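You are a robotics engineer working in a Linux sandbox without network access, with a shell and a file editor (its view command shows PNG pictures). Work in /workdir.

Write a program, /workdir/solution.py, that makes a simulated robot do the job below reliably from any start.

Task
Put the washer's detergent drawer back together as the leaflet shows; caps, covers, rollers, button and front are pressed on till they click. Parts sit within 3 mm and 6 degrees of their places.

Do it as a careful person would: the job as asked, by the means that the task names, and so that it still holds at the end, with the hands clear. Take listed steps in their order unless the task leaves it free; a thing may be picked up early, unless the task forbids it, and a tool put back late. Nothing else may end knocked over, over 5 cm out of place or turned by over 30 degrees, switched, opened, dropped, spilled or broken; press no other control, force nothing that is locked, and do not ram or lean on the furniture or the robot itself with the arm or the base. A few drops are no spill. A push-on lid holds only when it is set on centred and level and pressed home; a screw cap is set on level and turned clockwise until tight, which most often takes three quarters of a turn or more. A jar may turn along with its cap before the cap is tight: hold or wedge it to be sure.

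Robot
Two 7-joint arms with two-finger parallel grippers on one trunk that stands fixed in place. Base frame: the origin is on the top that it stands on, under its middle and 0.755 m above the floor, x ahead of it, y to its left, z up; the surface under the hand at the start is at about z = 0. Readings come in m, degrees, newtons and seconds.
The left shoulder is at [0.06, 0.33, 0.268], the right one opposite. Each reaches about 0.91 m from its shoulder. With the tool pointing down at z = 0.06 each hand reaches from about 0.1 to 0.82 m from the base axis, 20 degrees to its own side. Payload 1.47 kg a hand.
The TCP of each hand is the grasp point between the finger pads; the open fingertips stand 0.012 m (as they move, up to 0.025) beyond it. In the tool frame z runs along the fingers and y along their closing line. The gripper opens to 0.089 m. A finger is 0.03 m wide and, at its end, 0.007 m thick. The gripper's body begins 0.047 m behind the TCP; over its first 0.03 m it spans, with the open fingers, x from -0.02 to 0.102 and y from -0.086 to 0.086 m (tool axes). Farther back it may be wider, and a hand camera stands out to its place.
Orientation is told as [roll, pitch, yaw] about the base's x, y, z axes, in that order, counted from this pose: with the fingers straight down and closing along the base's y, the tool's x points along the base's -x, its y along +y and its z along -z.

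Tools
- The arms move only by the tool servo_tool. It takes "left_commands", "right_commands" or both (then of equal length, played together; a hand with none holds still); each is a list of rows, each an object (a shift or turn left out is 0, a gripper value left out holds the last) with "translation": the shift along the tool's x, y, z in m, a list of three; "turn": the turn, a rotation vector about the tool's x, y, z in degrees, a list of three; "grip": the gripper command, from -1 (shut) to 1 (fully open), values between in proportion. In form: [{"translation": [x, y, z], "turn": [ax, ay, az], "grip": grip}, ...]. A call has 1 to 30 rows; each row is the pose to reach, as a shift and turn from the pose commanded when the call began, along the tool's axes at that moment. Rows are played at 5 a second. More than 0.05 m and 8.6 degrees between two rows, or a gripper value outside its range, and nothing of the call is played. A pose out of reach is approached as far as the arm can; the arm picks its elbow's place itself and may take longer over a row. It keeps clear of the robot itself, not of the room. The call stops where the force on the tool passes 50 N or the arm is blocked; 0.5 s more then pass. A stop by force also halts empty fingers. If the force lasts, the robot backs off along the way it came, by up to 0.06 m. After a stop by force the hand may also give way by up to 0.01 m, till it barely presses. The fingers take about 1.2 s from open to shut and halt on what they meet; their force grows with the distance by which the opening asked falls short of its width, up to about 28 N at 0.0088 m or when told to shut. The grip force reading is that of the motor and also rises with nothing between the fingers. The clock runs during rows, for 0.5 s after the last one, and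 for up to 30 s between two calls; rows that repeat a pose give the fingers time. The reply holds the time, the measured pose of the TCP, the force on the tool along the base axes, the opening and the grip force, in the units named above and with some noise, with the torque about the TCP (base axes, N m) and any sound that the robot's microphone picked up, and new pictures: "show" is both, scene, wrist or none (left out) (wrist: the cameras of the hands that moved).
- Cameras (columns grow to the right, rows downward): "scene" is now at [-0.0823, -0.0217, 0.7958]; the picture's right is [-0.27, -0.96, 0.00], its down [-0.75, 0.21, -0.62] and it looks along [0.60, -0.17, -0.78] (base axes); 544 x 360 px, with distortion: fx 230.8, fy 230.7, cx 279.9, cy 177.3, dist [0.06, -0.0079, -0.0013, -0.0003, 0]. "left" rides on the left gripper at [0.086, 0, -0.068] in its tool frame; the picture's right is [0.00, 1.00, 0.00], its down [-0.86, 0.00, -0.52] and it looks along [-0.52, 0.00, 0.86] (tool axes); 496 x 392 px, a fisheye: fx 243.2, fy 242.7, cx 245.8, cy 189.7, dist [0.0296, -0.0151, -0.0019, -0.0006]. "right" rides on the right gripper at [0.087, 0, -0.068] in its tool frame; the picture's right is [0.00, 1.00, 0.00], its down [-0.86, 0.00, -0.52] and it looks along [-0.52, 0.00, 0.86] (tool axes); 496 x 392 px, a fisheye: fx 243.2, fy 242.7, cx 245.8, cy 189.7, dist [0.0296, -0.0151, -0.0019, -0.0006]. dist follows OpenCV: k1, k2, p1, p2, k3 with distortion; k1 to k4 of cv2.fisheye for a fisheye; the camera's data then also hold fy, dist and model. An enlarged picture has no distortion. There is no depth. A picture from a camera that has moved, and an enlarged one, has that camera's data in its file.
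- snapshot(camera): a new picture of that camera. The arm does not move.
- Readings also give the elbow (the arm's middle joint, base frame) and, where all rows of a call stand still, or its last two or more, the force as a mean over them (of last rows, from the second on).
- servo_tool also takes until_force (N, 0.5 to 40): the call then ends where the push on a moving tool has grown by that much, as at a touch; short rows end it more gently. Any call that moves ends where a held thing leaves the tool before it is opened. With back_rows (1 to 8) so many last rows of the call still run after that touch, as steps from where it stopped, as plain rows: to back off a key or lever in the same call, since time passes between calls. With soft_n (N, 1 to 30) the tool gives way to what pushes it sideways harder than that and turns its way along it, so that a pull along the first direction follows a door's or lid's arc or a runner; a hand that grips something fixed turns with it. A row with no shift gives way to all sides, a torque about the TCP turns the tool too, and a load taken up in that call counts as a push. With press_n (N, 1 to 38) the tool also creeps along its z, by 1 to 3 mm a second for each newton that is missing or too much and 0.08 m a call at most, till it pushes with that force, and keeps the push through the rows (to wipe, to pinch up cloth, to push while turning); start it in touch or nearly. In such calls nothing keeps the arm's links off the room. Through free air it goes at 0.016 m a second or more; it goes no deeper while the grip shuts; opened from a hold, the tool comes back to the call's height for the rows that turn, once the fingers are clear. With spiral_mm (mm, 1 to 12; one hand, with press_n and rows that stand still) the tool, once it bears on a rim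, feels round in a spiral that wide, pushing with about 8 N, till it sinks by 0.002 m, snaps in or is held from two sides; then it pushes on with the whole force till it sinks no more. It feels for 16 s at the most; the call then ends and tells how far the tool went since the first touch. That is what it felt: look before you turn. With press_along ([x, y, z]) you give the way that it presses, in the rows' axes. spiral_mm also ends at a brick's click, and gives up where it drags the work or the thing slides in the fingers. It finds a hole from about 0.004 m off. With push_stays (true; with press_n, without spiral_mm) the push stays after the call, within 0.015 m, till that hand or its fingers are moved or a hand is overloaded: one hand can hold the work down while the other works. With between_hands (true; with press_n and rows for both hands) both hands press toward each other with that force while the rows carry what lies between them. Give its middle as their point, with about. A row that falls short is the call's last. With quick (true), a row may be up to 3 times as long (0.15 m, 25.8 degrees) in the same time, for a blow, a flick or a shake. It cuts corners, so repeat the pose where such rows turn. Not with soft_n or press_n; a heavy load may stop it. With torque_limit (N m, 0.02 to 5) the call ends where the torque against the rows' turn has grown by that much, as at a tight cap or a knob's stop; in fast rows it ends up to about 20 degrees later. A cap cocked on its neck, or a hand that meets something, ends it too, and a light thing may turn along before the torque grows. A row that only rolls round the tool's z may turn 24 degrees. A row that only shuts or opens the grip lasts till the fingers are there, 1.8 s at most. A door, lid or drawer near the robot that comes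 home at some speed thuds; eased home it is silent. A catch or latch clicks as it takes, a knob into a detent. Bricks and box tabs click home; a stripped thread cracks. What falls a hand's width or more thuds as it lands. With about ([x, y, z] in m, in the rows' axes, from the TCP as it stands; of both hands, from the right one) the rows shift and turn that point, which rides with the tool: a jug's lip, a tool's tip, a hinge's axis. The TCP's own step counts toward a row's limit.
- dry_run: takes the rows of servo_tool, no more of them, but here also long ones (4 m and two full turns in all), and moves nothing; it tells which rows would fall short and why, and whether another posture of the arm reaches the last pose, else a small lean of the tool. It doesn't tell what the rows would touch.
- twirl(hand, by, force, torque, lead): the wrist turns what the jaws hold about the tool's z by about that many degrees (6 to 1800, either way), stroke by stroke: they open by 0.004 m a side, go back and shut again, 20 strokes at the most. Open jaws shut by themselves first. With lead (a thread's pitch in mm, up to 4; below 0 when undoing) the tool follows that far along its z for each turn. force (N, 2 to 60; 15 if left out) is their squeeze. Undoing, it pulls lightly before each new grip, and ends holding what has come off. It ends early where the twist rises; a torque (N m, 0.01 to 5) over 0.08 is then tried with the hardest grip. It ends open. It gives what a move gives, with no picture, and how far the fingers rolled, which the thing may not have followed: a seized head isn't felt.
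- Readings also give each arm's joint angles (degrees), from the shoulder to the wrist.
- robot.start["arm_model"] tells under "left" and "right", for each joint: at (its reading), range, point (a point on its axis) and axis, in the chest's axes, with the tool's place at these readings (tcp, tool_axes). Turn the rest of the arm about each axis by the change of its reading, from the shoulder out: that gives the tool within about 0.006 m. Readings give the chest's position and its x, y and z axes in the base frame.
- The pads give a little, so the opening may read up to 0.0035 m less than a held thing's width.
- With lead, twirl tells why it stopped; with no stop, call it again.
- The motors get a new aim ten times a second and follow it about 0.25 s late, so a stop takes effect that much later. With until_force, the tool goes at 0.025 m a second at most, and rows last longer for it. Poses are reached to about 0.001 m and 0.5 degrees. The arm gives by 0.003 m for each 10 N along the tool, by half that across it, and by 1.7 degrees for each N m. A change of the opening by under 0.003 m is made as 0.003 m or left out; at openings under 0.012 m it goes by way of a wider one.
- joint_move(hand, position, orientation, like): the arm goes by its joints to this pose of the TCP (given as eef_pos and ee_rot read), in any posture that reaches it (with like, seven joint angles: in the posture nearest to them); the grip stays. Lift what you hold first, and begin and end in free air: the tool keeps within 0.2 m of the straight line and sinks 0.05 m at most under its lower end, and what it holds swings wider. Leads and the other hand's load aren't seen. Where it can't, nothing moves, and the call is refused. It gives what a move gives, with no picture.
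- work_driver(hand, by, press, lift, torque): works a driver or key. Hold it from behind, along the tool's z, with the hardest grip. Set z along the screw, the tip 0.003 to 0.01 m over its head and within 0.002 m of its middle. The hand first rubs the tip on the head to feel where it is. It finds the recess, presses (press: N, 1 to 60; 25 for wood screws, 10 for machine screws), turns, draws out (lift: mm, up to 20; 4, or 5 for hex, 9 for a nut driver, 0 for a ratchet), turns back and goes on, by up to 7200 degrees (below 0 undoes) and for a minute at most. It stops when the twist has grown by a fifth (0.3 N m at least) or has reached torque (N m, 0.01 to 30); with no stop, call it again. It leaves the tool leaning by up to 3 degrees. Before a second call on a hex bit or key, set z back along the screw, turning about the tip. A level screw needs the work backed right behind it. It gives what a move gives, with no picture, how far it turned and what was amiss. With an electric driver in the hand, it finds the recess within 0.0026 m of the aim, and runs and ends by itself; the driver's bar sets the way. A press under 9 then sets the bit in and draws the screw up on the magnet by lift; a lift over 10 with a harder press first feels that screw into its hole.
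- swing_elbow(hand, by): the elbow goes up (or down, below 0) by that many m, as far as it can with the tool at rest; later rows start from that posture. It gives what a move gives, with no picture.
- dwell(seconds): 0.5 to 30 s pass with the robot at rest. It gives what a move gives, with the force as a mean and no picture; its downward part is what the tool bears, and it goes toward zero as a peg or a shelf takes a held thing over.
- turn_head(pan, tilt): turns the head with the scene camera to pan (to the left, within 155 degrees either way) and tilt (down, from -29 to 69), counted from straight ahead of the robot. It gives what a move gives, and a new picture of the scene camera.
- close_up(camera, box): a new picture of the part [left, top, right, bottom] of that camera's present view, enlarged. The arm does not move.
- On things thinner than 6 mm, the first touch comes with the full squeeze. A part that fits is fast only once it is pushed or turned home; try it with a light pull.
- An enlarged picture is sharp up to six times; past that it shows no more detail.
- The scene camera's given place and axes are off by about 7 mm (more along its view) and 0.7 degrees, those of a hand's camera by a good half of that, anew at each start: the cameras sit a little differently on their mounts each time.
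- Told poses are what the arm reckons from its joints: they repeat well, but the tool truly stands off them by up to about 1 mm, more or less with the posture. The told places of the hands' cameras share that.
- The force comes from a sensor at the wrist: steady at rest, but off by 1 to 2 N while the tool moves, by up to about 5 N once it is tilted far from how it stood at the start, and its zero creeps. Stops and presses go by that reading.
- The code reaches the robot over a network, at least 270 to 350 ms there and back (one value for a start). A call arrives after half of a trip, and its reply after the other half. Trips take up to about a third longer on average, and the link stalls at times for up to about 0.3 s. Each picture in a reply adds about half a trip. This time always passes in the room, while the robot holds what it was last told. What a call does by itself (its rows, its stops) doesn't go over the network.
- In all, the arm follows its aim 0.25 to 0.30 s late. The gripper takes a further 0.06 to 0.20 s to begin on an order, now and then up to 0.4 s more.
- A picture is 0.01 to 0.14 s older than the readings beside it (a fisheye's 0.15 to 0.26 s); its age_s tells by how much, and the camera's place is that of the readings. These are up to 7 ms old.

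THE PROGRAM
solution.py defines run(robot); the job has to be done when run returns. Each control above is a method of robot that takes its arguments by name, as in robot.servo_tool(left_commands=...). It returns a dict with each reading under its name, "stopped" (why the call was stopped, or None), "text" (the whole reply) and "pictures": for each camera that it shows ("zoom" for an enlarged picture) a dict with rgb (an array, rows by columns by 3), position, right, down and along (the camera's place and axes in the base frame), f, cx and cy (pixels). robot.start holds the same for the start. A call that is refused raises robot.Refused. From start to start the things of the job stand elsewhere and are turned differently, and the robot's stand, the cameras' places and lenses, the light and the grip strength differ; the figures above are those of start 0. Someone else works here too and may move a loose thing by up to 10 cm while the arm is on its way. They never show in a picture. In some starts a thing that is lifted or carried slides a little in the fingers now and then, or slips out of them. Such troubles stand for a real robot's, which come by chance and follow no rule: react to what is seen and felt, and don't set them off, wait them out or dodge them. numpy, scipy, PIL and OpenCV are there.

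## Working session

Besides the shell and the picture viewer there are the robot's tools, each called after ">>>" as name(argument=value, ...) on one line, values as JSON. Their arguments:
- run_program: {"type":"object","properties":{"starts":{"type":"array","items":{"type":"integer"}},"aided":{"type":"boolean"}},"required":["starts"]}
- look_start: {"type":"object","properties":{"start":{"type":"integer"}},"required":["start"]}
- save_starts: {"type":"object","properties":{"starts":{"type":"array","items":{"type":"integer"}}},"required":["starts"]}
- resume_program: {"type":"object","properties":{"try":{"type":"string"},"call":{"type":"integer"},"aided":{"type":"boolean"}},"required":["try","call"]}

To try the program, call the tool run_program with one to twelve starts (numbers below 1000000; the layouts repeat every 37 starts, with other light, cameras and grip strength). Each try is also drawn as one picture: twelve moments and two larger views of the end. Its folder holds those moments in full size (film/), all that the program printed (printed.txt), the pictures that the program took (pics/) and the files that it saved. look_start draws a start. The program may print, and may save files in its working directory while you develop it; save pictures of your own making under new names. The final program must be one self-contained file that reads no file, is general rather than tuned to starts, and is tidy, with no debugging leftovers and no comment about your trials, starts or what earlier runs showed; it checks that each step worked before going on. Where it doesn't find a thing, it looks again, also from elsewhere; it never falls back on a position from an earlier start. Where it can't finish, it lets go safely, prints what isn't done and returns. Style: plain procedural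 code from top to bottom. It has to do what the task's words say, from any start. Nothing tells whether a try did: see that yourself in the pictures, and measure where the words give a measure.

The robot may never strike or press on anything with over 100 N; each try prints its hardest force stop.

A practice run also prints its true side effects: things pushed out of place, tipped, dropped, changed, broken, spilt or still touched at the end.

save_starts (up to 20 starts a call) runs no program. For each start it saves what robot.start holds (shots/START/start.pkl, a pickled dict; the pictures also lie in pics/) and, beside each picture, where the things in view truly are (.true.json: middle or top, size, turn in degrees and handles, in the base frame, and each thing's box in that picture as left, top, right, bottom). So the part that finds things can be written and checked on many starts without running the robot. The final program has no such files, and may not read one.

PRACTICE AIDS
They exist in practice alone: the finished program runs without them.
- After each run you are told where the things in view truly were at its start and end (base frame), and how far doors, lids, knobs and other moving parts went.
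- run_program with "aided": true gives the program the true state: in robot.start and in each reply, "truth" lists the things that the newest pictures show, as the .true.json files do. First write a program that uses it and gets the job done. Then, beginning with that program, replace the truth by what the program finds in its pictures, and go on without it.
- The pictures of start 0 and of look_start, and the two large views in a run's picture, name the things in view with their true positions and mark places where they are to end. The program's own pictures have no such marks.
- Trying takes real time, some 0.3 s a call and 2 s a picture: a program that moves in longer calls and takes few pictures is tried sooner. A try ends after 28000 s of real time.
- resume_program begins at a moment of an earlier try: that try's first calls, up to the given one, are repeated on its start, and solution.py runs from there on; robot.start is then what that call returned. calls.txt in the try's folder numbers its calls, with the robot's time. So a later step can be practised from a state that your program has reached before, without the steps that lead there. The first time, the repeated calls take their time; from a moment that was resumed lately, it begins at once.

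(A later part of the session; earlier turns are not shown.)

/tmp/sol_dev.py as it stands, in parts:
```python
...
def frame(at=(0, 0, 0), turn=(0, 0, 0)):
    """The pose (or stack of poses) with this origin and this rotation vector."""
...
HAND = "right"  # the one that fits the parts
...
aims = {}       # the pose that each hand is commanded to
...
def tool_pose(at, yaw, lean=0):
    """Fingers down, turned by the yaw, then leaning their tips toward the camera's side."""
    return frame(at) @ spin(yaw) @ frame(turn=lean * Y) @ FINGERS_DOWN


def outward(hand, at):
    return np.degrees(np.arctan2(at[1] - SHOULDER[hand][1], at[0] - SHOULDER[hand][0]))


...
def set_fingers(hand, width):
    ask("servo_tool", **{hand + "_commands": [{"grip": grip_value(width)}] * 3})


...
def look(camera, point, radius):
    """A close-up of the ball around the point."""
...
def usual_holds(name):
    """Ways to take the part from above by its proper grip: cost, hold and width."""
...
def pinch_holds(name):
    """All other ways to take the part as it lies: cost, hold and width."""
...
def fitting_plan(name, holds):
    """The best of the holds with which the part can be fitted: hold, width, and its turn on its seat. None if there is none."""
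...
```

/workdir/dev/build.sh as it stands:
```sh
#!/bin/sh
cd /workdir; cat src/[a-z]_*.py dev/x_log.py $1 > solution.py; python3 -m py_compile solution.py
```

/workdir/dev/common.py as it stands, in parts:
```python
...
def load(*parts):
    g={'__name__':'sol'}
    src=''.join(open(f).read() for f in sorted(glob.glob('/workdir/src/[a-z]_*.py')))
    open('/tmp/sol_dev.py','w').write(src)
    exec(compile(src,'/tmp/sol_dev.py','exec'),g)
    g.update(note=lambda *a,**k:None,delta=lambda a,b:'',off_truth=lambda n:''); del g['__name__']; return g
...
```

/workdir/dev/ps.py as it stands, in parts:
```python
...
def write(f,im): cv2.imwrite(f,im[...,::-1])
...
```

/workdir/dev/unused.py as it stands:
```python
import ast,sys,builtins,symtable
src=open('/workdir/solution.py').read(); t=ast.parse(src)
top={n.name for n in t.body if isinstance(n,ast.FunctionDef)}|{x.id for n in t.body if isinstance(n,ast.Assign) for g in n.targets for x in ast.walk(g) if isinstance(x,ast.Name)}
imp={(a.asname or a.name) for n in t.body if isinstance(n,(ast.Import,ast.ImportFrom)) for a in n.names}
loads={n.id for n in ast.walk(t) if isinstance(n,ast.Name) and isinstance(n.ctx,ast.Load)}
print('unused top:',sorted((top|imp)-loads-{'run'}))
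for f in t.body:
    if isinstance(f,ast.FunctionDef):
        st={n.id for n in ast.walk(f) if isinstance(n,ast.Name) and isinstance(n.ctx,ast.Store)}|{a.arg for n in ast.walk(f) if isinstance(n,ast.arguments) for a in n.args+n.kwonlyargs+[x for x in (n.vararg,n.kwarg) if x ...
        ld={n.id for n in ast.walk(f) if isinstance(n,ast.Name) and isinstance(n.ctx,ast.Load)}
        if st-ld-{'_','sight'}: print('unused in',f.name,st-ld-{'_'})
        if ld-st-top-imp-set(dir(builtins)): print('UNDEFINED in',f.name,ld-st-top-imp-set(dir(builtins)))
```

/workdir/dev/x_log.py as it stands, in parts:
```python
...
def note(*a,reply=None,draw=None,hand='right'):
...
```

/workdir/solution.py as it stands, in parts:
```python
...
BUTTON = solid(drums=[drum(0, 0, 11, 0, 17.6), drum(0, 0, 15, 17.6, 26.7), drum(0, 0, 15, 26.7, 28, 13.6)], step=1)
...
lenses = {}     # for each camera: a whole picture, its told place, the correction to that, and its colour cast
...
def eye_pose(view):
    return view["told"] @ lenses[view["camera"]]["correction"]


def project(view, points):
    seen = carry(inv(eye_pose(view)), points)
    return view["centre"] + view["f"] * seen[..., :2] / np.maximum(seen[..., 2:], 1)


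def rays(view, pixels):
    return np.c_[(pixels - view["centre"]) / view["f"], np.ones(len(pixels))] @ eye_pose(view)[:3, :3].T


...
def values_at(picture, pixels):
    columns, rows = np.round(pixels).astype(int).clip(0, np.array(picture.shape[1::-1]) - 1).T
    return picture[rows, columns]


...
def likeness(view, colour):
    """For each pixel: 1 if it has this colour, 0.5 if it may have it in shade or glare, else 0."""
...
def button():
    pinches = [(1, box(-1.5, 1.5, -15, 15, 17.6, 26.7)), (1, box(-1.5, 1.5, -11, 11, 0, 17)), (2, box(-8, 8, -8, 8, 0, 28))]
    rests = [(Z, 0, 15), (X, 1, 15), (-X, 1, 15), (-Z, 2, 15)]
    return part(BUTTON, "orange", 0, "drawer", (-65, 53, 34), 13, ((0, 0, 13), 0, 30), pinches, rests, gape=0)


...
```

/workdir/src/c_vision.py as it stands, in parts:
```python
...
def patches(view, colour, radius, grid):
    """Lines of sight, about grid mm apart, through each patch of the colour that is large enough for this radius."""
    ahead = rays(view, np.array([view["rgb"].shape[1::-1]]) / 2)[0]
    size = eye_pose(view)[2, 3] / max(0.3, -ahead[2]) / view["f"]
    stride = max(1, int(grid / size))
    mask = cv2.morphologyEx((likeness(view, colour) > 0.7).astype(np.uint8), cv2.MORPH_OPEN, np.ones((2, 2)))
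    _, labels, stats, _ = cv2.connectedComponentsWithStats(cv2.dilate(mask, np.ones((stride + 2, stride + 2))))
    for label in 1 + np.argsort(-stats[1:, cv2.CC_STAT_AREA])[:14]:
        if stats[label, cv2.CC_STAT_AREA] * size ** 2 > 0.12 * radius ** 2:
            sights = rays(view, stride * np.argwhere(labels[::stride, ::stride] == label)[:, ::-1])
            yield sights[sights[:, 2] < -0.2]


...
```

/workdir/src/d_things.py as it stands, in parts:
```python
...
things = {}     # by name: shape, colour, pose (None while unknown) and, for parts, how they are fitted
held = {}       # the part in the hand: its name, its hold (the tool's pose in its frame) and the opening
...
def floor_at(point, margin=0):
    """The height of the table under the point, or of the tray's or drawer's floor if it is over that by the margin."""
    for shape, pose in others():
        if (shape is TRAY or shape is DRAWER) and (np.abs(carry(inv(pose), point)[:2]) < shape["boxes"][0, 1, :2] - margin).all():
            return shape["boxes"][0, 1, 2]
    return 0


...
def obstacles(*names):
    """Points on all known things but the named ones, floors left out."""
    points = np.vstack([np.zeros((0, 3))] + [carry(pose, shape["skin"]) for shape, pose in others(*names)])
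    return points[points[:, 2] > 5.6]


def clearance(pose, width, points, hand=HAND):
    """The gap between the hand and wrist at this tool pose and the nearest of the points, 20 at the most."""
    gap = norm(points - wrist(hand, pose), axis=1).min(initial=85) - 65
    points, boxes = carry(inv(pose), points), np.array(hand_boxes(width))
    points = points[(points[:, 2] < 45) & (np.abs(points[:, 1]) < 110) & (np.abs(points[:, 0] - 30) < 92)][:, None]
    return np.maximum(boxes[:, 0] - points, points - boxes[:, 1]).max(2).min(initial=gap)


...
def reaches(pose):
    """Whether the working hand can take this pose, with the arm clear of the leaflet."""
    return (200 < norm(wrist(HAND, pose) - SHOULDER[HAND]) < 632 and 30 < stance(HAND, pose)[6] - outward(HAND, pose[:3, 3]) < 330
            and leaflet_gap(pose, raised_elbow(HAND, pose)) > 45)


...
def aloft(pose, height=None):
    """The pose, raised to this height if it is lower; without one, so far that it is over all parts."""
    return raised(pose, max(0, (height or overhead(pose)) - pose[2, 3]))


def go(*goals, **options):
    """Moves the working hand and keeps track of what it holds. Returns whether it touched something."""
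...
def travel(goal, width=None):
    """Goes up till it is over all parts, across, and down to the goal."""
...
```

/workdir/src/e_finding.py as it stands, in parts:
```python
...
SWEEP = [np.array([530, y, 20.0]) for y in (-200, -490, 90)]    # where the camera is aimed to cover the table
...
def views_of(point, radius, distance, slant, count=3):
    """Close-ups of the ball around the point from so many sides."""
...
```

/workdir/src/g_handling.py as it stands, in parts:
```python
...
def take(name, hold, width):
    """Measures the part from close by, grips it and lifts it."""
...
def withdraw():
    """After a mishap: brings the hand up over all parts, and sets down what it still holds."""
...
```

View /workdir/dev/a.png

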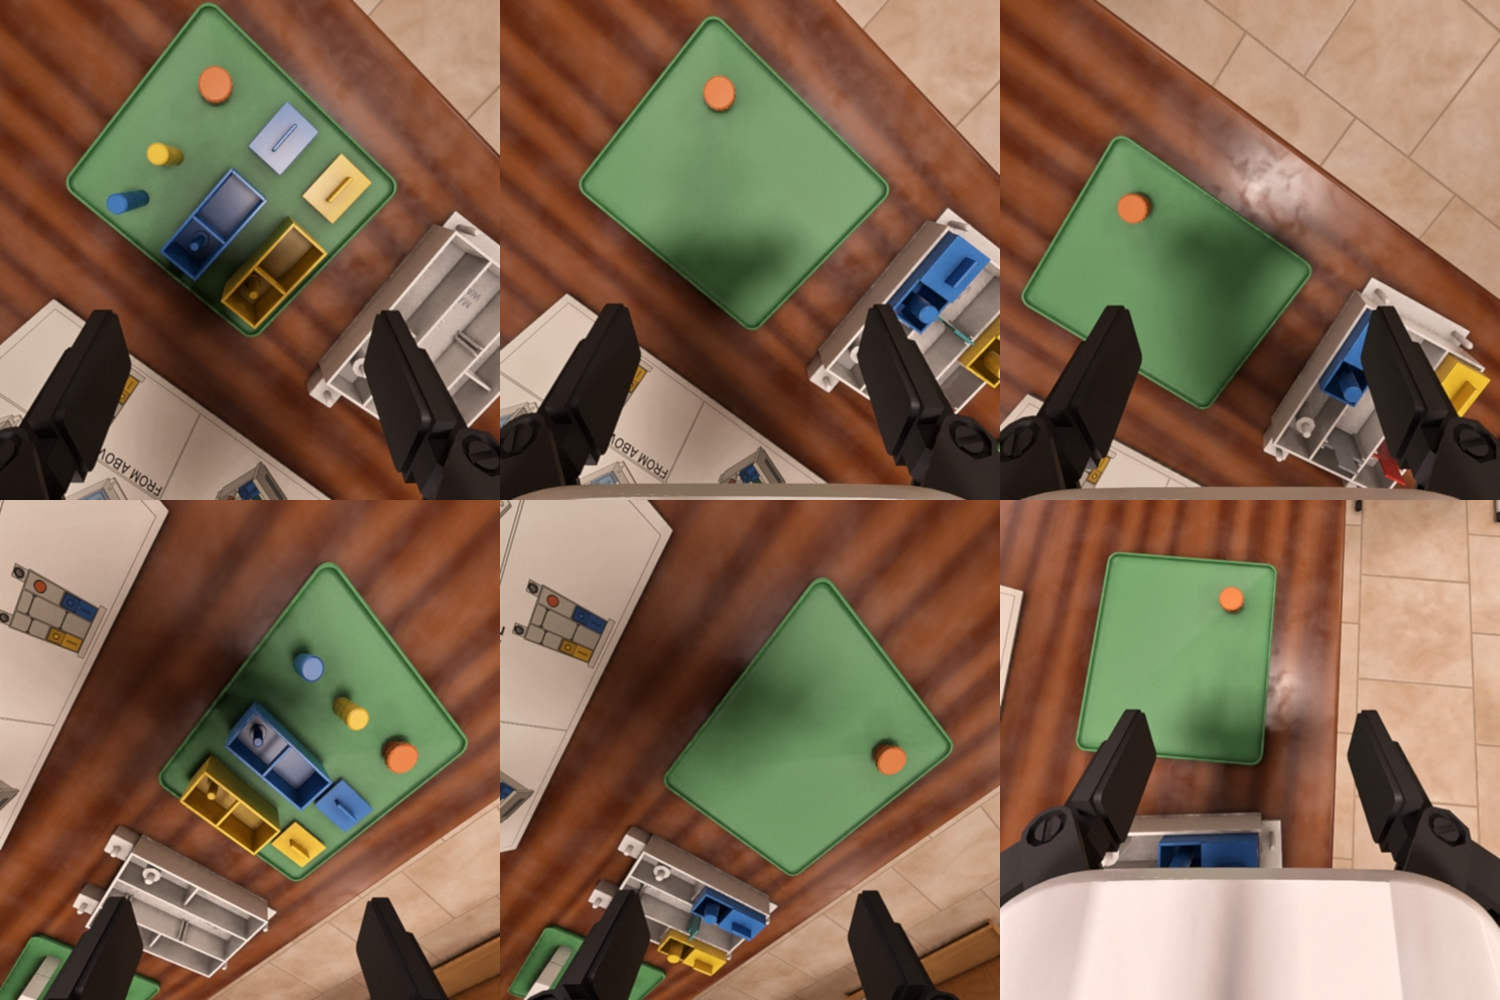

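```bash
cd /workdir; sh dev/build.sh; cat > dev/t_button.py <<'E'
import sys,os,pickle
import numpy as np, cv2
run=sys.argv[1]; d='/workdir/runs/'+run
start,calls=pickle.load(open(d+'/calls.pkl','rb'))[:2]
class R:
    class Refused(Exception): pass
    def __init__(s): s.start=start; s.i=0
    def dry_run(s,**k): return {'text':'every row is in reach'}
    def __getattr__(s,n):
        def f(**k):
            c=calls[s.i]; s.i+=1; assert c[0]==n,(s.i,c[0],n); return c[2]
        return f
src=open('/workdir/solution.py').read()
os.makedirs('/tmp/rp/'+run,exist_ok=True); os.chdir('/tmp/rp/'+run)
g={}; exec(compile(src,'sol','exec'),g)
su=g['search_upright']
Z=[]
def spy(name,views,within):
    r=su(name,views,within)
    if name=='button':
        Z.append((views,within)); print('button',[(p[:3,3].round().tolist(),round(s,2)) for p,s in r])
        if len(Z)==2:
            pickle.dump(dict(zones=[([{k:v[k] for k in('rgb','f','centre','told','camera','robot','unknown')} for v in vs],w) for vs,w in Z],lenses=g['lenses'],things=g['things']),open('/tmp/button.pkl','wb'))
            for v in views:
                px=g['project'](v,np.array([[620,215,33.]]))
                pic=g['smooth'](v)/np.float32(255*g['lenses']['right']['white'])
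                print(px,g['values_at'](cv2.cvtColor(pic,cv2.COLOR_RGB2HSV),px),g['values_at'](g['likeness'](v,'orange'),px),g['lenses']['right']['white'],g['values_at'](v['rgb'],px))
            cv2.imwrite('/workdir/dev/a.png',np.hstack([cv2.resize((255*g['likeness'](v,'orange')).astype(np.uint8),(500,500)) for v in views]))
            sys.stdout.flush(); os._exit(0)
    return r
g['search_upright']=spy
g['run'](R())
E
OMP_NUM_THREADS=1 python3 dev/t_button.py 039_start4118; cat dev/colstat.py | head -50
```

```text
button [([332.0, -399.0, 4.0], np.float64(0.2)), ([473.0, -327.0, 4.0], np.float64(0.19)), ([656.0, -594.0, 4.0], np.float64(0.19)), ([696.0, -541.0, 4.0], np.float64(0.16)), ([579.0, -321.0, 4.0], np.float64(0.15)), ([526.0, -296.0, 4.0], np.float64(0.11))]
button [([496.0, 7.0, 4.0], np.float64(0.34)), ([536.0, 4.0, 4.0], np.float64(0.28)), ([686.0, 23.0, 4.0], np.float64(0.24)), ([494.0, -6.0, 4.0], np.float64(0.23)), ([510.0, 284.0, 4.0], np.float64(0.21)), ([368.0, 180.0, 4.0], np.float64(0.12))]
[[212.64600512  80.82805815]] [[23.895977    0.5371316   0.78252035]] [1.] [1.109221  0.981087  0.9087053] [[221 132  84]]
[[401.19289783 256.96434084]] [[24.466251   0.5946088  0.8347756]] [1.] [1.109221  0.981087  0.9087053] [[237 136  79]]
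from t_det import *
res={}
np.set_printoptions(precision=2,suppress=True,linewidth=170)
for st in (0,1,4,6,8,9,10,12,25,29):
    D=pickle.load(open(f'../runs/011_start{st}/survey.pkl','rb'));lenses.update(D['lenses']);V=D['views']
    lenses['right']['correction']=pickle.load(open(f'../runs/011_start{st}/mount.pkl','rb'))
    TP=true_poses(G,D['start']['truth']);Td=[T for n,T,_ in TP if n=='drawer'][0]
    W=[]
    for i in(2,3,6,7,8):
        v=V[i];P=DRAWER['skin'];P=P[P[:,2]<3.5];P=P[~screened(DRAWER,P,carry(inv(Td),eye_pose(v)[:3,3]))]
        u=project(v,carry(Td,P));u=u[in_picture(v,u)].round().astype(int);c=smooth(v)[u[:,1],u[:,0]];W.append(np.median(c/c.mean(1,keepdims=True),0))
    w=np.mean(W,0);print(st,w,np.std(W,0))
    for v in V[:9]:
        hsv=cv2.cvtColor((smooth(v)/w/255).astype(np.float32),cv2.COLOR_RGB2HSV);hsv[...,0]=(hsv[...,0]+60)%360-60
        if v['tag']=='near':
            m=(hsv[...,0]>90)&(hsv[...,0]<160)&(hsv[...,1]>.2)
            if m.mean()>.1: res.setdefault('tray',[]).append(hsv[m][::50])
            m=(hsv[...,0]<40)&(hsv[...,1]>.25);res.setdefault('table',[]).append(hsv[m][::50])
        for n,T,t in TP:
            s=SH[n][0]
            if not in_picture(v,project(v,carry(T,s['middle'])),40) or norm(T[:2,3]-eye_pose(v)[:2,3])>260: continue
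            oth=[(SH[m][0],U) for m,U,_ in TP if U is not T]
            p=probes(s,T,v,oth)[2]
            if len(p)<10: continue
            u=project(v,p);u=u[in_picture(v,u)].round().astype(int);res.setdefault(n.split()[0] if n.split()[0] in('blue','yellow') else n,[]).append(hsv[u[:,1],u[:,0]])
for n,r in res.items():
    r=np.vstack(r);print(n,len(r),*[np.percentile(r[:,i],[3,15,50,85,97]).round(2 if i else 0) for i in range(3)])
```

View /workdir/dev/a.png

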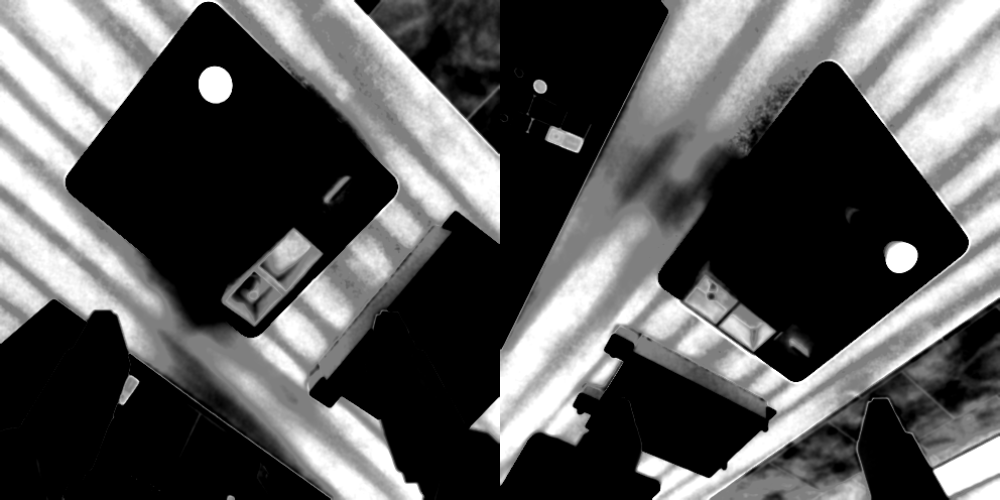

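```bash
cd /workdir; cat > dev/t_button2.py <<'E'
import pickle,os,time
os.chdir('/tmp'); exec(compile(open('/workdir/solution.py').read(),'sol','exec'))
D=pickle.load(open('/tmp/button.pkl','rb')); lenses.update(D['lenses'])
for view in D['zones'][1][0]:
    ahead = rays(view, np.array([view["rgb"].shape[1::-1]]) / 2)[0]
    size = eye_pose(view)[2, 3] / max(0.3, -ahead[2]) / view["f"]
    stride = max(1, int(2.83 / size))
    mask = cv2.morphologyEx((likeness(view, 'orange') > 0.7).astype(np.uint8), cv2.MORPH_OPEN, np.ones((2, 2)))
    _, labels, stats, _ = cv2.connectedComponentsWithStats(cv2.dilate(mask, np.ones((stride + 2, stride + 2))))
    l=values_at(labels,project(view,np.array([[620,215,33.]])))[0]
    order=list(1 + np.argsort(-stats[1:, cv2.CC_STAT_AREA]))
    print(view['rgb'].shape,size,stride,'rank',order.index(l),'areas/r2',(stats[order,4]*size**2/BUTTON['radius']**2).round(1)[:40], BUTTON['radius'])
E
python3 dev/t_button2.py; cat dev/t_rec.py; ls dev/recs | wc -l; cat dev/t_rec4.py; ls runs/*/recs.pkl | wc -l
```

```text
(496, 496, 3) 1.0954202249250633 2 rank 17 areas/r2 [19.  14.6 11.1 10.6  9.3  6.4  6.1  5.8  5.5  5.   4.   3.4  3.2  2.9
  2.5  2.4  2.3  2.2  1.6  1.1  1.1  1.   1.   0.2  0.1  0. ] 25.41653005427767
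(496, 496, 3) 1.1105404741579539 2 rank 11 areas/r2 [30.  27.4 22.5 11.6 10.7  8.9  7.1  6.   3.9  3.8  2.6  1.8  1.1  0.7
  0.5  0.2  0.2  0.1  0.1  0.1  0.   0.   0.   0.   0. ] 25.41653005427767
from st import *
def cases(pat='*'):
    for p in sorted(glob.glob(f'recs/{pat}.pkl')):
        for f in pickle.load(open(p,'rb')):
            restore(f); fix(f['views']); f['run']=p[5:-4]
            c=[t for t in f['truth'].values() if NAMES.get(t['name'])==f['name'].replace('left ','').replace('right ','')]
            f['true']=min((np.array(t['centre'])*1000 for t in c),key=lambda c:norm(c-f['within'][0]),default=None)
            yield f
def err(f,pose):
    return -1 if pose is None or f['true'] is None else round(float(norm(carry(pose,things[f['name']]['shape']['middle'])-f['true'])),1)
if __name__=='__main__':
  for f in cases():
    print(f['run'],f['call'],f['name'],round(f['seen'],2),'err',err(f,f['pose']),'true at',None if f['true'] is None else (carry(inv(things['drawer']['pose']),f['true']).round(),round(norm((f['true']-f['within'][0])[:2]))))
12
from t_rec import *
for f in cases(sys.argv[1]):
    if f['call'] in map(int,sys.argv[2:]):
        n=f['name']; sh=things[n]['shape']; ar=others(n); views=f['views']
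        rest=[without(v,ar) for v in views]
        found=[fit(sh,'grey',things[n]['pose'],rest,[2]*6,others=ar)]+search(n,views,f['within'])[:3]
        for pose,seen in found:
            sk=carry(pose,sh['skin'])
            print(round(seen,2),carry(inv(things['drawer']['pose']),carry(pose,sh['middle'])).round(),round(tilt_of(pose)),sk[:,2].min().round(1),inside(DRAWER,carry(inv(things['drawer']['pose']),sk),-2).mean().round(2),inside(DRAWER,carry(inv(things['drawer']['pose']),sk),-1).mean().round(2),[(round(support(sh,'grey',pose,[r],ar),2),len(outline(sh,pose,r,ar)[0]),len(outline(sh,pose,r)[0])) for r in rest])
20
```

```bash
cd /workdir; cat dev/x_drop.py; echo -----; cat dev/x_chaos.py; echo -----; cat dev/x_only.py; echo ----; cat dev/x_resume.py; echo; cat dev/st.py; cat dev/t_rec2.py; python3 dev/unused.py; cd dev; python3 t_rec.py | cut -c1-130 | awk '{print}' | wc -l
```

```text
import pickle
def prep(robot):
    connect(robot)
    things.clear()
    things.update(kit())
    for hand in SHOULDER:
        if tool(hand)[2, 3] < 340:
            move(hand, raised(tool(hand), 350 - tool(hand)[2, 3]))
    unfold("left", (400, 440, 340))
    unfold("right", (520, -250, 340))
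    hand, spot = "right", np.array([540, -200, 20.0])
    move(hand, viewpoint(spot, 400, 180, 12, -6), pace=45)
    views = [look(hand, spot, 290)]
    things["drawer"]["pose"], seen = search("drawer", views)
    for yaw, slant, lean, distance in (250, 25, 0, 300), (180, 5, -15, 230), (110, 25, 0, 300), (150, 35, 12, 250):
        move(hand, viewpoint(centre("drawer"), distance, yaw, slant, lean), pace=45)
        views.append(look(hand, centre("drawer"), 150))
    seen = calibrate(hand, views[::-1], 20, [5, 5, 5, 0.6, 0.6, 0.6])
    balance(views[2])
    note("calibrated", round(seen, 2), delta(np.eye(4), lenses[hand]["correction"]), lenses[hand]["white"].round(2))
    for y, names in (-480, ["front", "red divider", "grey divider", "teal divider", "left roller", "right roller"]), (90, [
            "blue cup", "yellow cup", "blue cover", "yellow cover", "blue cap", "yellow cap", "button"]):
        spot, views = np.array([520, y, 20.0]), []
        for yaw in (140, 180) if y < 0 else (270, 210):
            move(hand, viewpoint(spot, 330, yaw, 25, 0), pace=45)
            views.insert(0, look(hand, spot, 190))
        if y < 0:
            view = look("scene", centre("drawer"), 150)
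            seen = calibrate("scene", [view], 0, [7, 7, 12, 0.7, 0.7, 0.7])
            balance(view)
            note("head", round(seen, 2), delta(np.eye(4), lenses["scene"]["correction"]), lenses["scene"]["white"].round(2), draw=(view, ["drawer"]))
        for name in names:
            things[name]["pose"], seen = search(name, views)
            note(name, round(seen, 2), off_truth(name))
        note(draw=(views[0], names))

def run(robot):
    prep(robot); hand='right'; rng=np.random.default_rng(int(abs(robot.start['right_eef_pos'][1])*1e5+things['drawer']['pose'][0,3]*10))
    names=list(things)[1:]; names=[n for n in names if rng.random()<0.62]; V={}; dropped=[]
    for name in names:
        if choose_grip(hand,name) is None: continue
        held=pick(hand,name)
        if not held: move(hand,raised(aims[hand],100)); continue
        hold,width,turned=held
        here=raised(aims[hand],CLEAR+hold[2,3]-aims[hand][2,3]-rng.uniform(0,15))
        host=things['drawer']['pose']@(things[things[name]['host']]['seat']@things[name]['seat'] if things[name]['host']!='drawer' else things[name]['seat'])
        d=(host[:3,3]-things[name]['pose'][:3,3])*[1,1,0]; u=rng.uniform(0.1,0.9)
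        a=frame(d*u)@here@frame(turn=[rng.uniform(-20,20),rng.uniform(-25,25),0]); 
        move(hand,here,a); move(hand,frame(unit(d)*25)@a,width=min(88,width+25),pace=8)
        things[name]['pose']=None; dropped.append(name)
    def shot(p,r,tag):
        v=look(hand,np.array(p,float),r); V.setdefault(tag,[]).append(v); return v
    move(hand,raised(aims[hand],80),width=88)
    T={}
    for y in(-450,-200,80):
        spot=np.array([530,y,20.])
        for yaw in ((140,200) if y<0 else (270,210)):
            move(hand,viewpoint(spot,330,yaw,25,0),pace=45); shot(spot,210,y)
            for i,t in enumerate(link['truth']): T[t['name'],tuple(t['centre'])]=t
    shot_=look('scene',np.array([530,-200,0.]),500)
    for i,t in enumerate(link['truth']): T[t['name'],tuple(t['centre'])]=t
    for k,t in T.items():
        n=_NAMES.get(t['name'])
        if n and any(n in d for d in dropped):
            c=np.array(t['centre'])*1000; print(n,t['centre'],t['tilt'],t['yaw'],t['foot_top_z'])
            if c[2]<-20 or c[0]<380: continue
            o=outward(hand,c)
            for yaw in(80,180,280):
                p=viewpoint(c,210,o+yaw,30,0)
                if reaches(hand,p):
                    travel(hand,p,150,pace=45); shot(c,things[[d for d in dropped if n in d][0]]['shape']['radius']+35,k)
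    pickle.dump(dict(views=V,lenses=lenses,truth=T,dropped=dropped,poses={n:t['pose'] for n,t in things.items()}),open('drop.pkl','wb'))
def seat(name):
    h=things[name]['host']
    return (things[h]['pose'] if h=='drawer' else seat(h))@things[name]['seat']
-----

_ask2=ask; _dice=[None]; _DROPS={}
def ask(name,**k):
    if _dice[0] is None: _dice[0]=np.random.default_rng(int(abs(link['right_eef_pos'][1])*1e5)+_SEED)
    rows=k.get('right_commands') or []
    if name=='servo_tool' and held and len(rows)>=6 and 'until_force' not in k and _DROPS.get(held['name'],0)<1 and _dice[0].random()<_P:
        i=int(_dice[0].integers(1,len(rows)-2)); rows=[dict(r) for r in rows[:i+3]]
        rows[i]['grip']=grip_value(min(88,held['width']+8)); _DROPS[held['name']]=1
        _ask2(name,right_commands=rows); note('CHAOS',held['name'],i,tool(HAND)[:3,3].round())
        r=_ask2(name,right_commands=[{'grip':grip_value(max(0,held['width']-5))}]*3)
        r=dict(r,stopped='chaos drop'); link.update(r); return r
    return _ask2(name,**k)
_SEED=4; _P=0.22
-----

_fit_part=fit_part
def fit_part(name,in_doubt):
    names=list(parts_in_order())
    if names.index(name)<names.index(_ONLY) and things[name]['pose'] is None:
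        things[name]['pose']=seat(name); things[name]['fitted']=True; return True
    if name!=_ONLY: return True
    _fit_part(name,in_doubt)
    raise RuntimeError('end of test')
_ONLY='grey divider'
----

_connect=connect
def connect(robot):
    pics=dict(robot.start.get('pictures') or {})
    for cam in ('left','right'):
        if cam not in pics: pics.update(robot.snapshot(camera=cam)['pictures'])
    class R:
        start=dict(robot.start,pictures=pics)
        def __getattr__(s,n): return getattr(robot,n)
    _connect(R())

from common import *
G=load();globals().update(G)
def restore(f):
    things.clear(); things.update(parts_in_order(),drawer=thing(DRAWER,'white',360))
    for n,q in f['poses'].items():
        if n not in things: things[n]=thing(TRAY if 'tray' in n else LEAFLET if 'leaf' in n else HOLDER,'green',180)
        things[n]['pose']=q; things[n]['fitted']=f.get('fitted',{}).get(n,False)
    for k,l in f['lenses'].items(): lenses[k]=l
def grabbed(run,func):
    for f in pickle.load(open(f'/tmp/grab/{run}_{func}.pkl','rb')):
        restore(f); fix(f['args']); yield f
def fix(a):
    if isinstance(a,dict) and 'rgb' in a: a.setdefault('unknown',np.ones(a['rgb'].shape[:2],np.uint8))
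    elif isinstance(a,(list,tuple)):
        for x in a: fix(x)
    return a
def drawn(view,shape,pose,around=()):
    im=view['rgb'].copy()
    for u in outline(shape,pose,view,around)[1].round().astype(int): im[u[1],u[0]]=(255,0,255)
    return im
def drawm(v,shape,p,around,size=380):
    im=cv2.resize(v['rgb'],None,fx=3,fy=3,interpolation=cv2.INTER_CUBIC); im=np.clip(im*1.6,0,255).astype(np.uint8)
    near=max(1,0.5/pixel_size(v,carry(p,shape['middle'])))
    pts,pix,nor,w=match(shape,p,v,around,2.5*near); u=project(v,carry(p,pts)); ok=np.minimum(1,2*w)*(norm(pix-u,axis=1)<near)
    for a,o,ww in zip(u,ok,w): cv2.circle(im,tuple((a*3+1).round().astype(int)),2,(0,255,0) if o>0.5 else (255,0,0) if ww>0.25 else (255,255,0),-1)
    if not len(u): return cv2.resize(im,(size,size))
    c=((u.min(0)+u.max(0))/2*3).astype(int); h=int(np.ptp(u,axis=0).max()*1.7+20); im=cv2.copyMakeBorder(im,h,h,h,h,0); return cv2.resize(im[c[1]:c[1]+2*h,c[0]:c[0]+2*h],(size,size),interpolation=cv2.INTER_AREA)
from t_rec import *
for f in cases(sys.argv[1]):
    if len(sys.argv)>2 and sys.argv[2] not in f['name']: continue
    t0=time.time(); pose,seen=recognise(f['name'],f['views'],f['within'],f['sure'])
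    print(f['run'],f['call'],f['name'],'was',round(f['seen'],2),err(f,f['pose']),'now',round(seen,2),err(f,pose),round(time.time()-t0),flush=True)
unused top: []
unused in off_truth {'k'}
181
```

```bash
cd /workdir; python3 - <<'E'
p='src/c_vision.py'; s=open(p).read()
old='np.argsort(-stats[1:, cv2.CC_STAT_AREA])[:14]'; assert old in s
open(p,'w').write(s.replace(old,'np.argsort(-stats[1:, cv2.CC_STAT_AREA])[:40]'))
E
cat > dev/x_wood.py <<'E'

def fit_part(name,in_doubt):
    rng=np.random.default_rng(int(abs(things['drawer']['pose'][0,3])*1000)); dropped=[]; used=[]
    for name in ['button','red divider','left roller','yellow cap','grey divider','yellow cover']:
        try:
            if things[name]['pose'] is None: note('skip',name); continue
            plan=fitting_plan(name,usual_holds(name)) if things[name]['host']=='drawer' else None
            holds=sorted(usual_holds(name),key=lambda h:h[0]) or sorted(pinch_holds(name),key=lambda h:h[0])
            take(name,*holds[0][1:])
            pts=np.vstack([obstacles(name)]+used)
            for _ in range(3000):
                spot=np.array([rng.uniform(380,640),rng.uniform(-640,200),0])
                to=frame(spot+(75+rng.uniform(0,40))*Z)@frame(turn=[rng.uniform(-15,15),rng.uniform(-15,15),0])@tool_pose((0,0,0),outward(HAND,spot)+180+rng.uniform(-50,50))
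                if floor_at(spot)==0 and norm((pts-spot)[:,:2],axis=1).min()>38 and reaches(to) and clearance(to,60,pts)>10: break
            else: note('no spot',name); withdraw(); continue
            travel(to); w=held['width']; held.clear(); set_fingers(HAND,min(88,w+20)); go(aloft(aims[HAND],200))
            things[name]['pose']=None; dropped.append(name); used.append(spot[None]+Z*30)
        except RuntimeError as e:
            note('mishap',name,e); things[name]['pose']=None; dropped.append(name); withdraw()
    zones=[]
    for spot in SWEEP:
        views=views_of(spot,230,330,22,2)
        zones.append(([{k:v[k] for k in('rgb','f','centre','told','camera','robot')} for v in views],(spot,230)))
    look('scene',SWEEP[0],500)
    _pickle.dump(dict(zones=zones,dropped=dropped,truth=dict(_TRUTH),lenses={c:{k:l[k].copy() for k in('correction','white','place')} for c,l in lenses.items()},poses={n:t['pose'] for n,t in things.items()}),open('wood.pkl','wb'))
    raise RuntimeError('end of test')
E
sh dev/build.sh dev/x_wood.py
```

```text
(no output)
```

>>> run_program(starts=[4118,4024,4107,4003,4026,3017], aided=true)

```text
start 4118: the program ran to its end; ended at 445 s after 160 calls; force stops 0; side effects: none; picture: runs/040_start4118/film.png
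truly, at the start (base frame, m): detergent drawer middle [0.578, -0.13, 0.024], turned 96.0 degrees; liquid gate middle [0.57, -0.532, 0.035], turned 94.0 degrees; powder baffle middle [0.565, -0.452, 0.035], turned 94.0 degrees; prewash divider middle [0.56, -0.377, 0.035], turned 94.0 degrees; bleach cup middle [0.525, 0.06, 0.031], turned 90.0 degrees; softener cup middle [0.525, 0.133, 0.031], turned 90.0 degrees; yellow siphon cap middle [0.543, 0.207, 0.036], turned 90.0 degrees; yellow cup cover middle [0.628, 0.064, 0.018], turned 90.0 degrees; guide roller middle [0.63, -0.455, 0.012], turned 94.0 degrees; blue siphon cap middle [0.487, 0.207, 0.036], turned 90.0 degrees; blue cup cover middle [0.628, 0.137, 0.018], turned 90.0 degrees; guide roller middle [0.626, -0.391, 0.012], turned 94.0 degrees; release button middle [0.62, 0.215, 0.019], turned 90.0 degrees; drawer front panel middle [0.497, -0.461, 0.04], turned 94.0 degrees; detergent drawer leaflet middle [0.421, -0.145, 0.104], turned 108.0 degrees; green drying tray middle [0.565, -0.457, 0.009], turned 94.0 degrees
truly, at the end (base frame, m): detergent drawer middle [0.578, -0.13, 0.024], turned 96.0 degrees; liquid gate middle [0.569, -0.532, 0.035], turned 94.0 degrees; powder baffle middle [0.383, -0.228, 0.002], turned -117.0 degrees; prewash divider middle [0.366, -0.298, 0.002], turned -43.0 degrees; bleach cup middle [0.526, 0.06, 0.031], turned 90.0 degrees; softener cup middle [0.525, 0.133, 0.031], turned 90.0 degrees; yellow siphon cap middle [0.361, 0.053, 0.009], turned -23.0 degrees; yellow cup cover middle [0.628, -0.636, 0.013], turned 46.0 degrees; blue siphon cap middle [0.487, 0.207, 0.036], turned 90.0 degrees; blue cup cover middle [0.628, 0.137, 0.018], turned 90.0 degrees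; guide roller middle [0.421, -0.046, 0.007], turned 163.0 degrees; release button middle [0.328, -0.327, 0.014], turned 162.0 degrees; drawer front panel middle [0.496, -0.462, 0.04], turned 94.0 degrees; green drying tray middle [0.56, 0.145, 0.006], turned 90.0 degrees; detergent drawer leaflet middle [0.246, -0.003, 0.133], turned 92.0 degrees
Stopped: end of test
Not fitted: red divider, grey divider, teal divider, blue cup, yellow cup, blue cap, yellow cap, blue cover, yellow cover, button, left roller, right roller, front

start 4024: the program ran to its end; ended at 263 s after 116 calls; force stops 0; side effects: none; picture: runs/040_start4024/film.png
truly, at the start (base frame, m): detergent drawer middle [0.535, -0.277, 0.024], turned 87.0 degrees; liquid gate middle [0.505, -0.622, 0.035], turned 94.0 degrees; powder baffle middle [0.5, -0.542, 0.035], turned 94.0 degrees; prewash divider middle [0.495, -0.467, 0.035], turned 94.0 degrees; bleach cup middle [0.475, -0.031, 0.031], turned 89.0 degrees; softener cup middle [0.477, 0.042, 0.031], turned 89.0 degrees; yellow siphon cap middle [0.497, 0.115, 0.036], turned 89.0 degrees; yellow cup cover middle [0.578, -0.03, 0.018], turned 89.0 degrees; guide roller middle [0.565, -0.545, 0.012], turned 94.0 degrees; blue siphon cap middle [0.441, 0.117, 0.036], turned 89.0 degrees; blue cup cover middle [0.58, 0.043, 0.018], turned 89.0 degrees; guide roller middle [0.561, -0.481, 0.012], turned 94.0 degrees; release button middle [0.574, 0.121, 0.019], turned 89.0 degrees; drawer front panel middle [0.432, -0.551, 0.04], turned 94.0 degrees; detergent drawer leaflet middle [0.26, -0.25, 0.133], turned 90.0 degrees; green drying tray middle [0.512, 0.053, 0.006], turned 89.0 degrees
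truly, at the end (base frame, m): detergent drawer middle [0.535, -0.277, 0.024], turned 87.0 degrees; liquid gate middle [0.505, -0.622, 0.035], turned 94.0 degrees; powder baffle middle [0.601, -0.143, 0.004], turned 121.0 degrees; prewash divider middle [0.611, -0.112, 0.002], turned 77.0 degrees; bleach cup middle [0.475, -0.031, 0.031], turned 89.0 degrees; softener cup middle [0.477, 0.042, 0.031], turned 89.0 degrees; yellow siphon cap middle [0.446, -0.169, 0.009], turned 117.0 degrees; yellow cup cover middle [0.417, -0.378, 0.013], turned 62.0 degrees; guide roller middle [0.565, -0.545, 0.012], turned 94.0 degrees; blue siphon cap middle [0.441, 0.117, 0.036], turned 89.0 degrees; blue cup cover middle [0.58, 0.043, 0.018], turned 89.0 degrees; guide roller middle [0.463, -0.133, 0.007], turned 136.0 degrees; release button middle [0.436, -0.119, 0.014], turned 73.0 degrees; drawer front panel middle [0.432, -0.551, 0.04], turned 94.0 degrees; green drying tray middle [0.512, 0.053, 0.006], turned 89.0 degrees
Stopped: end of test
Not fitted: red divider, grey divider, teal divider, blue cup, yellow cup, blue cap, yellow cap, blue cover, yellow cover, button, left roller, right roller, front

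start 4107: the program ran to its end; ended at 286 s after 117 calls; force stops 0; side effects: none; picture: runs/040_start4107/film.png
truly, at the start (base frame, m): detergent drawer middle [0.535, -0.169, 0.024], turned 110.0 degrees; liquid gate middle [0.506, -0.534, 0.035], turned 91.0 degrees; powder baffle middle [0.504, -0.454, 0.035], turned 91.0 degrees; prewash divider middle [0.502, -0.379, 0.035], turned 91.0 degrees; bleach cup middle [0.475, 0.06, 0.031], turned 90.0 degrees; softener cup middle [0.475, 0.133, 0.031], turned 90.0 degrees; yellow siphon cap middle [0.493, 0.207, 0.036], turned 90.0 degrees; yellow cup cover middle [0.578, 0.064, 0.018], turned 90.0 degrees; guide roller middle [0.569, -0.46, 0.012], turned 91.0 degrees; blue siphon cap middle [0.437, 0.207, 0.036], turned 90.0 degrees; blue cup cover middle [0.578, 0.137, 0.018], turned 90.0 degrees; guide roller middle [0.567, -0.396, 0.012], turned 91.0 degrees; release button middle [0.57, 0.215, 0.019], turned 90.0 degrees; drawer front panel middle [0.436, -0.461, 0.04], turned 91.0 degrees; detergent drawer leaflet middle [0.26, -0.142, 0.133], turned 90.0 degrees; green drying tray middle [0.51, 0.145, 0.006], turned 90.0 degrees
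truly, at the end (base frame, m): detergent drawer middle [0.535, -0.169, 0.024], turned 110.0 degrees; powder baffle middle [0.396, -0.267, 0.03], turned 166.0 degrees; prewash divider middle [0.63, -0.283, 0.002], turned 150.0 degrees; bleach cup middle [0.475, 0.06, 0.031], turned 90.0 degrees; softener cup middle [0.475, 0.133, 0.031], turned 90.0 degrees; yellow siphon cap middle [0.385, -0.165, 0.009], turned 21.0 degrees; yellow cup cover middle [0.483, -0.034, 0.013], turned 170.0 degrees; guide roller middle [0.491, -0.085, 0.012], turned -76.0 degrees; blue siphon cap middle [0.437, 0.207, 0.036], turned 90.0 degrees; blue cup cover middle [0.578, 0.137, 0.018], turned 90.0 degrees; guide roller middle [0.567, -0.396, 0.012], turned 91.0 degrees; release button middle [0.537, -0.73, 0.014], turned 139.0 degrees; drawer front panel middle [0.436, -0.461, 0.04], turned 91.0 degrees; green drying tray middle [0.51, 0.145, 0.006], turned 90.0 degrees; detergent drawer leaflet middle [0.26, -0.142, 0.133], turned 90.0 degrees
Stopped: end of test
Not fitted: red divider, grey divider, teal divider, blue cup, yellow cup, blue cap, yellow cap, blue cover, yellow cover, button, left roller, right roller, front

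start 4003: the program ran to its end; ended at 428 s after 159 calls; force stops 0; side effects: none; picture: runs/040_start4003/film.png
truly, at the start (base frame, m): detergent drawer middle [0.586, -0.28, 0.024], turned 79.0 degrees; liquid gate middle [0.58, -0.636, 0.035], turned 93.0 degrees; powder baffle middle [0.576, -0.556, 0.035], turned 93.0 degrees; prewash divider middle [0.575, -0.485, 0.037], turned 92.0 degrees; bleach cup middle [0.53, -0.039, 0.031], turned 90.0 degrees; softener cup middle [0.525, 0.033, 0.031], turned 90.0 degrees; yellow siphon cap middle [0.543, 0.107, 0.036], turned 90.0 degrees; yellow cup cover middle [0.628, -0.036, 0.018], turned 90.0 degrees; guide roller middle [0.641, -0.56, 0.012], turned 93.0 degrees; blue siphon cap middle [0.487, 0.107, 0.036], turned 90.0 degrees; blue cup cover middle [0.628, 0.037, 0.018], turned 90.0 degrees; guide roller middle [0.638, -0.496, 0.012], turned 93.0 degrees; release button middle [0.62, 0.115, 0.019], turned 90.0 degrees; drawer front panel middle [0.508, -0.564, 0.04], turned 93.0 degrees; green drying tray middle [0.56, 0.045, 0.006], turned 90.0 degrees; detergent drawer leaflet middle [0.643, -0.239, 0.097], turned 104.0 degrees
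truly, at the end (base frame, m): detergent drawer middle [0.586, -0.28, 0.024], turned 79.0 degrees; liquid gate middle [0.58, -0.636, 0.035], turned 92.0 degrees; powder baffle middle [0.462, -0.428, 0.01], turned -29.0 degrees; prewash divider middle [0.421, -0.658, 0.002], turned -139.0 degrees; bleach cup middle [0.529, -0.037, 0.031], turned 87.0 degrees; softener cup middle [0.525, 0.033, 0.031], turned 90.0 degrees; yellow siphon cap middle [0.386, -0.434, 0.009], turned 19.0 degrees; yellow cup cover middle [0.422, -0.511, 0.013], turned 70.0 degrees; guide roller middle [0.406, -0.194, 0.007], turned -85.0 degrees; blue siphon cap middle [0.487, 0.107, 0.036], turned 90.0 degrees; blue cup cover middle [0.628, 0.037, 0.018], turned 90.0 degrees; release button middle [0.439, -0.473, 0.014], turned -157.0 degrees; drawer front panel middle [0.509, -0.564, 0.04], turned 93.0 degrees; green drying tray middle [0.56, 0.045, 0.006], turned 90.0 degrees; detergent drawer leaflet middle [0.256, 0.0, 0.133], turned 90.0 degrees
Stopped: end of test
Not fitted: red divider, grey divider, teal divider, blue cup, yellow cup, blue cap, yellow cap, blue cover, yellow cover, button, left roller, right roller, front

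start 4026: the program ran to its end; ended at 273 s after 116 calls; force stops 0; side effects: none; picture: runs/040_start4026/film.png
truly, at the start (base frame, m): detergent drawer middle [0.524, -0.228, 0.024], turned 66.0 degrees; liquid gate middle [0.528, -0.594, 0.035], turned 92.0 degrees; powder baffle middle [0.524, -0.514, 0.035], turned 92.0 degrees; prewash divider middle [0.521, -0.439, 0.035], turned 92.0 degrees; bleach cup middle [0.475, 0.01, 0.031], turned 90.0 degrees; softener cup middle [0.475, 0.083, 0.031], turned 90.0 degrees; yellow siphon cap middle [0.493, 0.157, 0.036], turned 90.0 degrees; yellow cup cover middle [0.578, 0.014, 0.018], turned 90.0 degrees; guide roller middle [0.59, -0.519, 0.012], turned 92.0 degrees; blue siphon cap middle [0.437, 0.157, 0.036], turned 90.0 degrees; blue cup cover middle [0.578, 0.087, 0.018], turned 90.0 degrees; guide roller middle [0.587, -0.455, 0.012], turned 92.0 degrees; release button middle [0.57, 0.165, 0.019], turned 90.0 degrees; drawer front panel middle [0.457, -0.522, 0.04], turned 92.0 degrees; detergent drawer leaflet middle [0.26, -0.2, 0.133], turned 90.0 degrees; green drying tray middle [0.525, -0.519, 0.009], turned 92.0 degrees
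truly, at the end (base frame, m): detergent drawer middle [0.524, -0.228, 0.024], turned 66.0 degrees; liquid gate middle [0.527, -0.594, 0.035], turned 92.0 degrees; powder baffle middle [0.535, -0.083, 0.002], turned -109.0 degrees; prewash divider middle [0.674, -0.136, 0.002], turned 81.0 degrees; bleach cup middle [0.475, 0.01, 0.031], turned 90.0 degrees; softener cup middle [0.475, 0.083, 0.031], turned 90.0 degrees; yellow siphon cap middle [0.502, -0.352, 0.031], turned 9.0 degrees; yellow cup cover middle [0.619, -0.084, 0.013], turned 78.0 degrees; guide roller middle [0.588, -0.519, 0.012], turned 92.0 degrees; blue siphon cap middle [0.437, 0.157, 0.036], turned 90.0 degrees; blue cup cover middle [0.578, 0.087, 0.018], turned 90.0 degrees; guide roller middle [0.38, -0.088, 0.007], turned 85.0 degrees; release button middle [0.497, -0.415, 0.019], turned 122.0 degrees; drawer front panel middle [0.456, -0.522, 0.04], turned 92.0 degrees; green drying tray middle [0.51, 0.095, 0.006], turned 90.0 degrees
Stopped: end of test
Not fitted: red divider, grey divider, teal divider, blue cup, yellow cup, blue cap, yellow cap, blue cover, yellow cover, button, left roller, right roller, front

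start 3017: the program ran to its end; ended at 272 s after 116 calls; force stops 0; side effects: none; picture: runs/040_start3017/film.png
truly, at the start (base frame, m): detergent drawer middle [0.514, -0.179, 0.024], turned 83.0 degrees; liquid gate middle [0.511, -0.522, 0.035], turned 76.0 degrees; powder baffle middle [0.53, -0.445, 0.035], turned 76.0 degrees; prewash divider middle [0.548, -0.372, 0.035], turned 76.0 degrees; bleach cup middle [0.475, 0.06, 0.031], turned 90.0 degrees; softener cup middle [0.475, 0.133, 0.031], turned 90.0 degrees; yellow siphon cap middle [0.493, 0.207, 0.036], turned 90.0 degrees; yellow cup cover middle [0.578, 0.064, 0.018], turned 90.0 degrees; guide roller middle [0.591, -0.467, 0.012], turned 76.0 degrees; blue siphon cap middle [0.437, 0.207, 0.036], turned 90.0 degrees; blue cup cover middle [0.578, 0.137, 0.018], turned 90.0 degrees; guide roller middle [0.607, -0.405, 0.012], turned 76.0 degrees; release button middle [0.57, 0.215, 0.019], turned 90.0 degrees; drawer front panel middle [0.463, -0.433, 0.04], turned 76.0 degrees; detergent drawer leaflet middle [0.26, -0.15, 0.133], turned 90.0 degrees; green drying tray middle [0.529, -0.449, 0.009], turned 76.0 degrees
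truly, at the end (base frame, m): 
Stopped: end of test
Not fitted: red divider, grey divider, teal divider, blue cup, yellow cup, blue cap, yellow cap, blue cover, yellow cover, button, left roller, right roller, front
```

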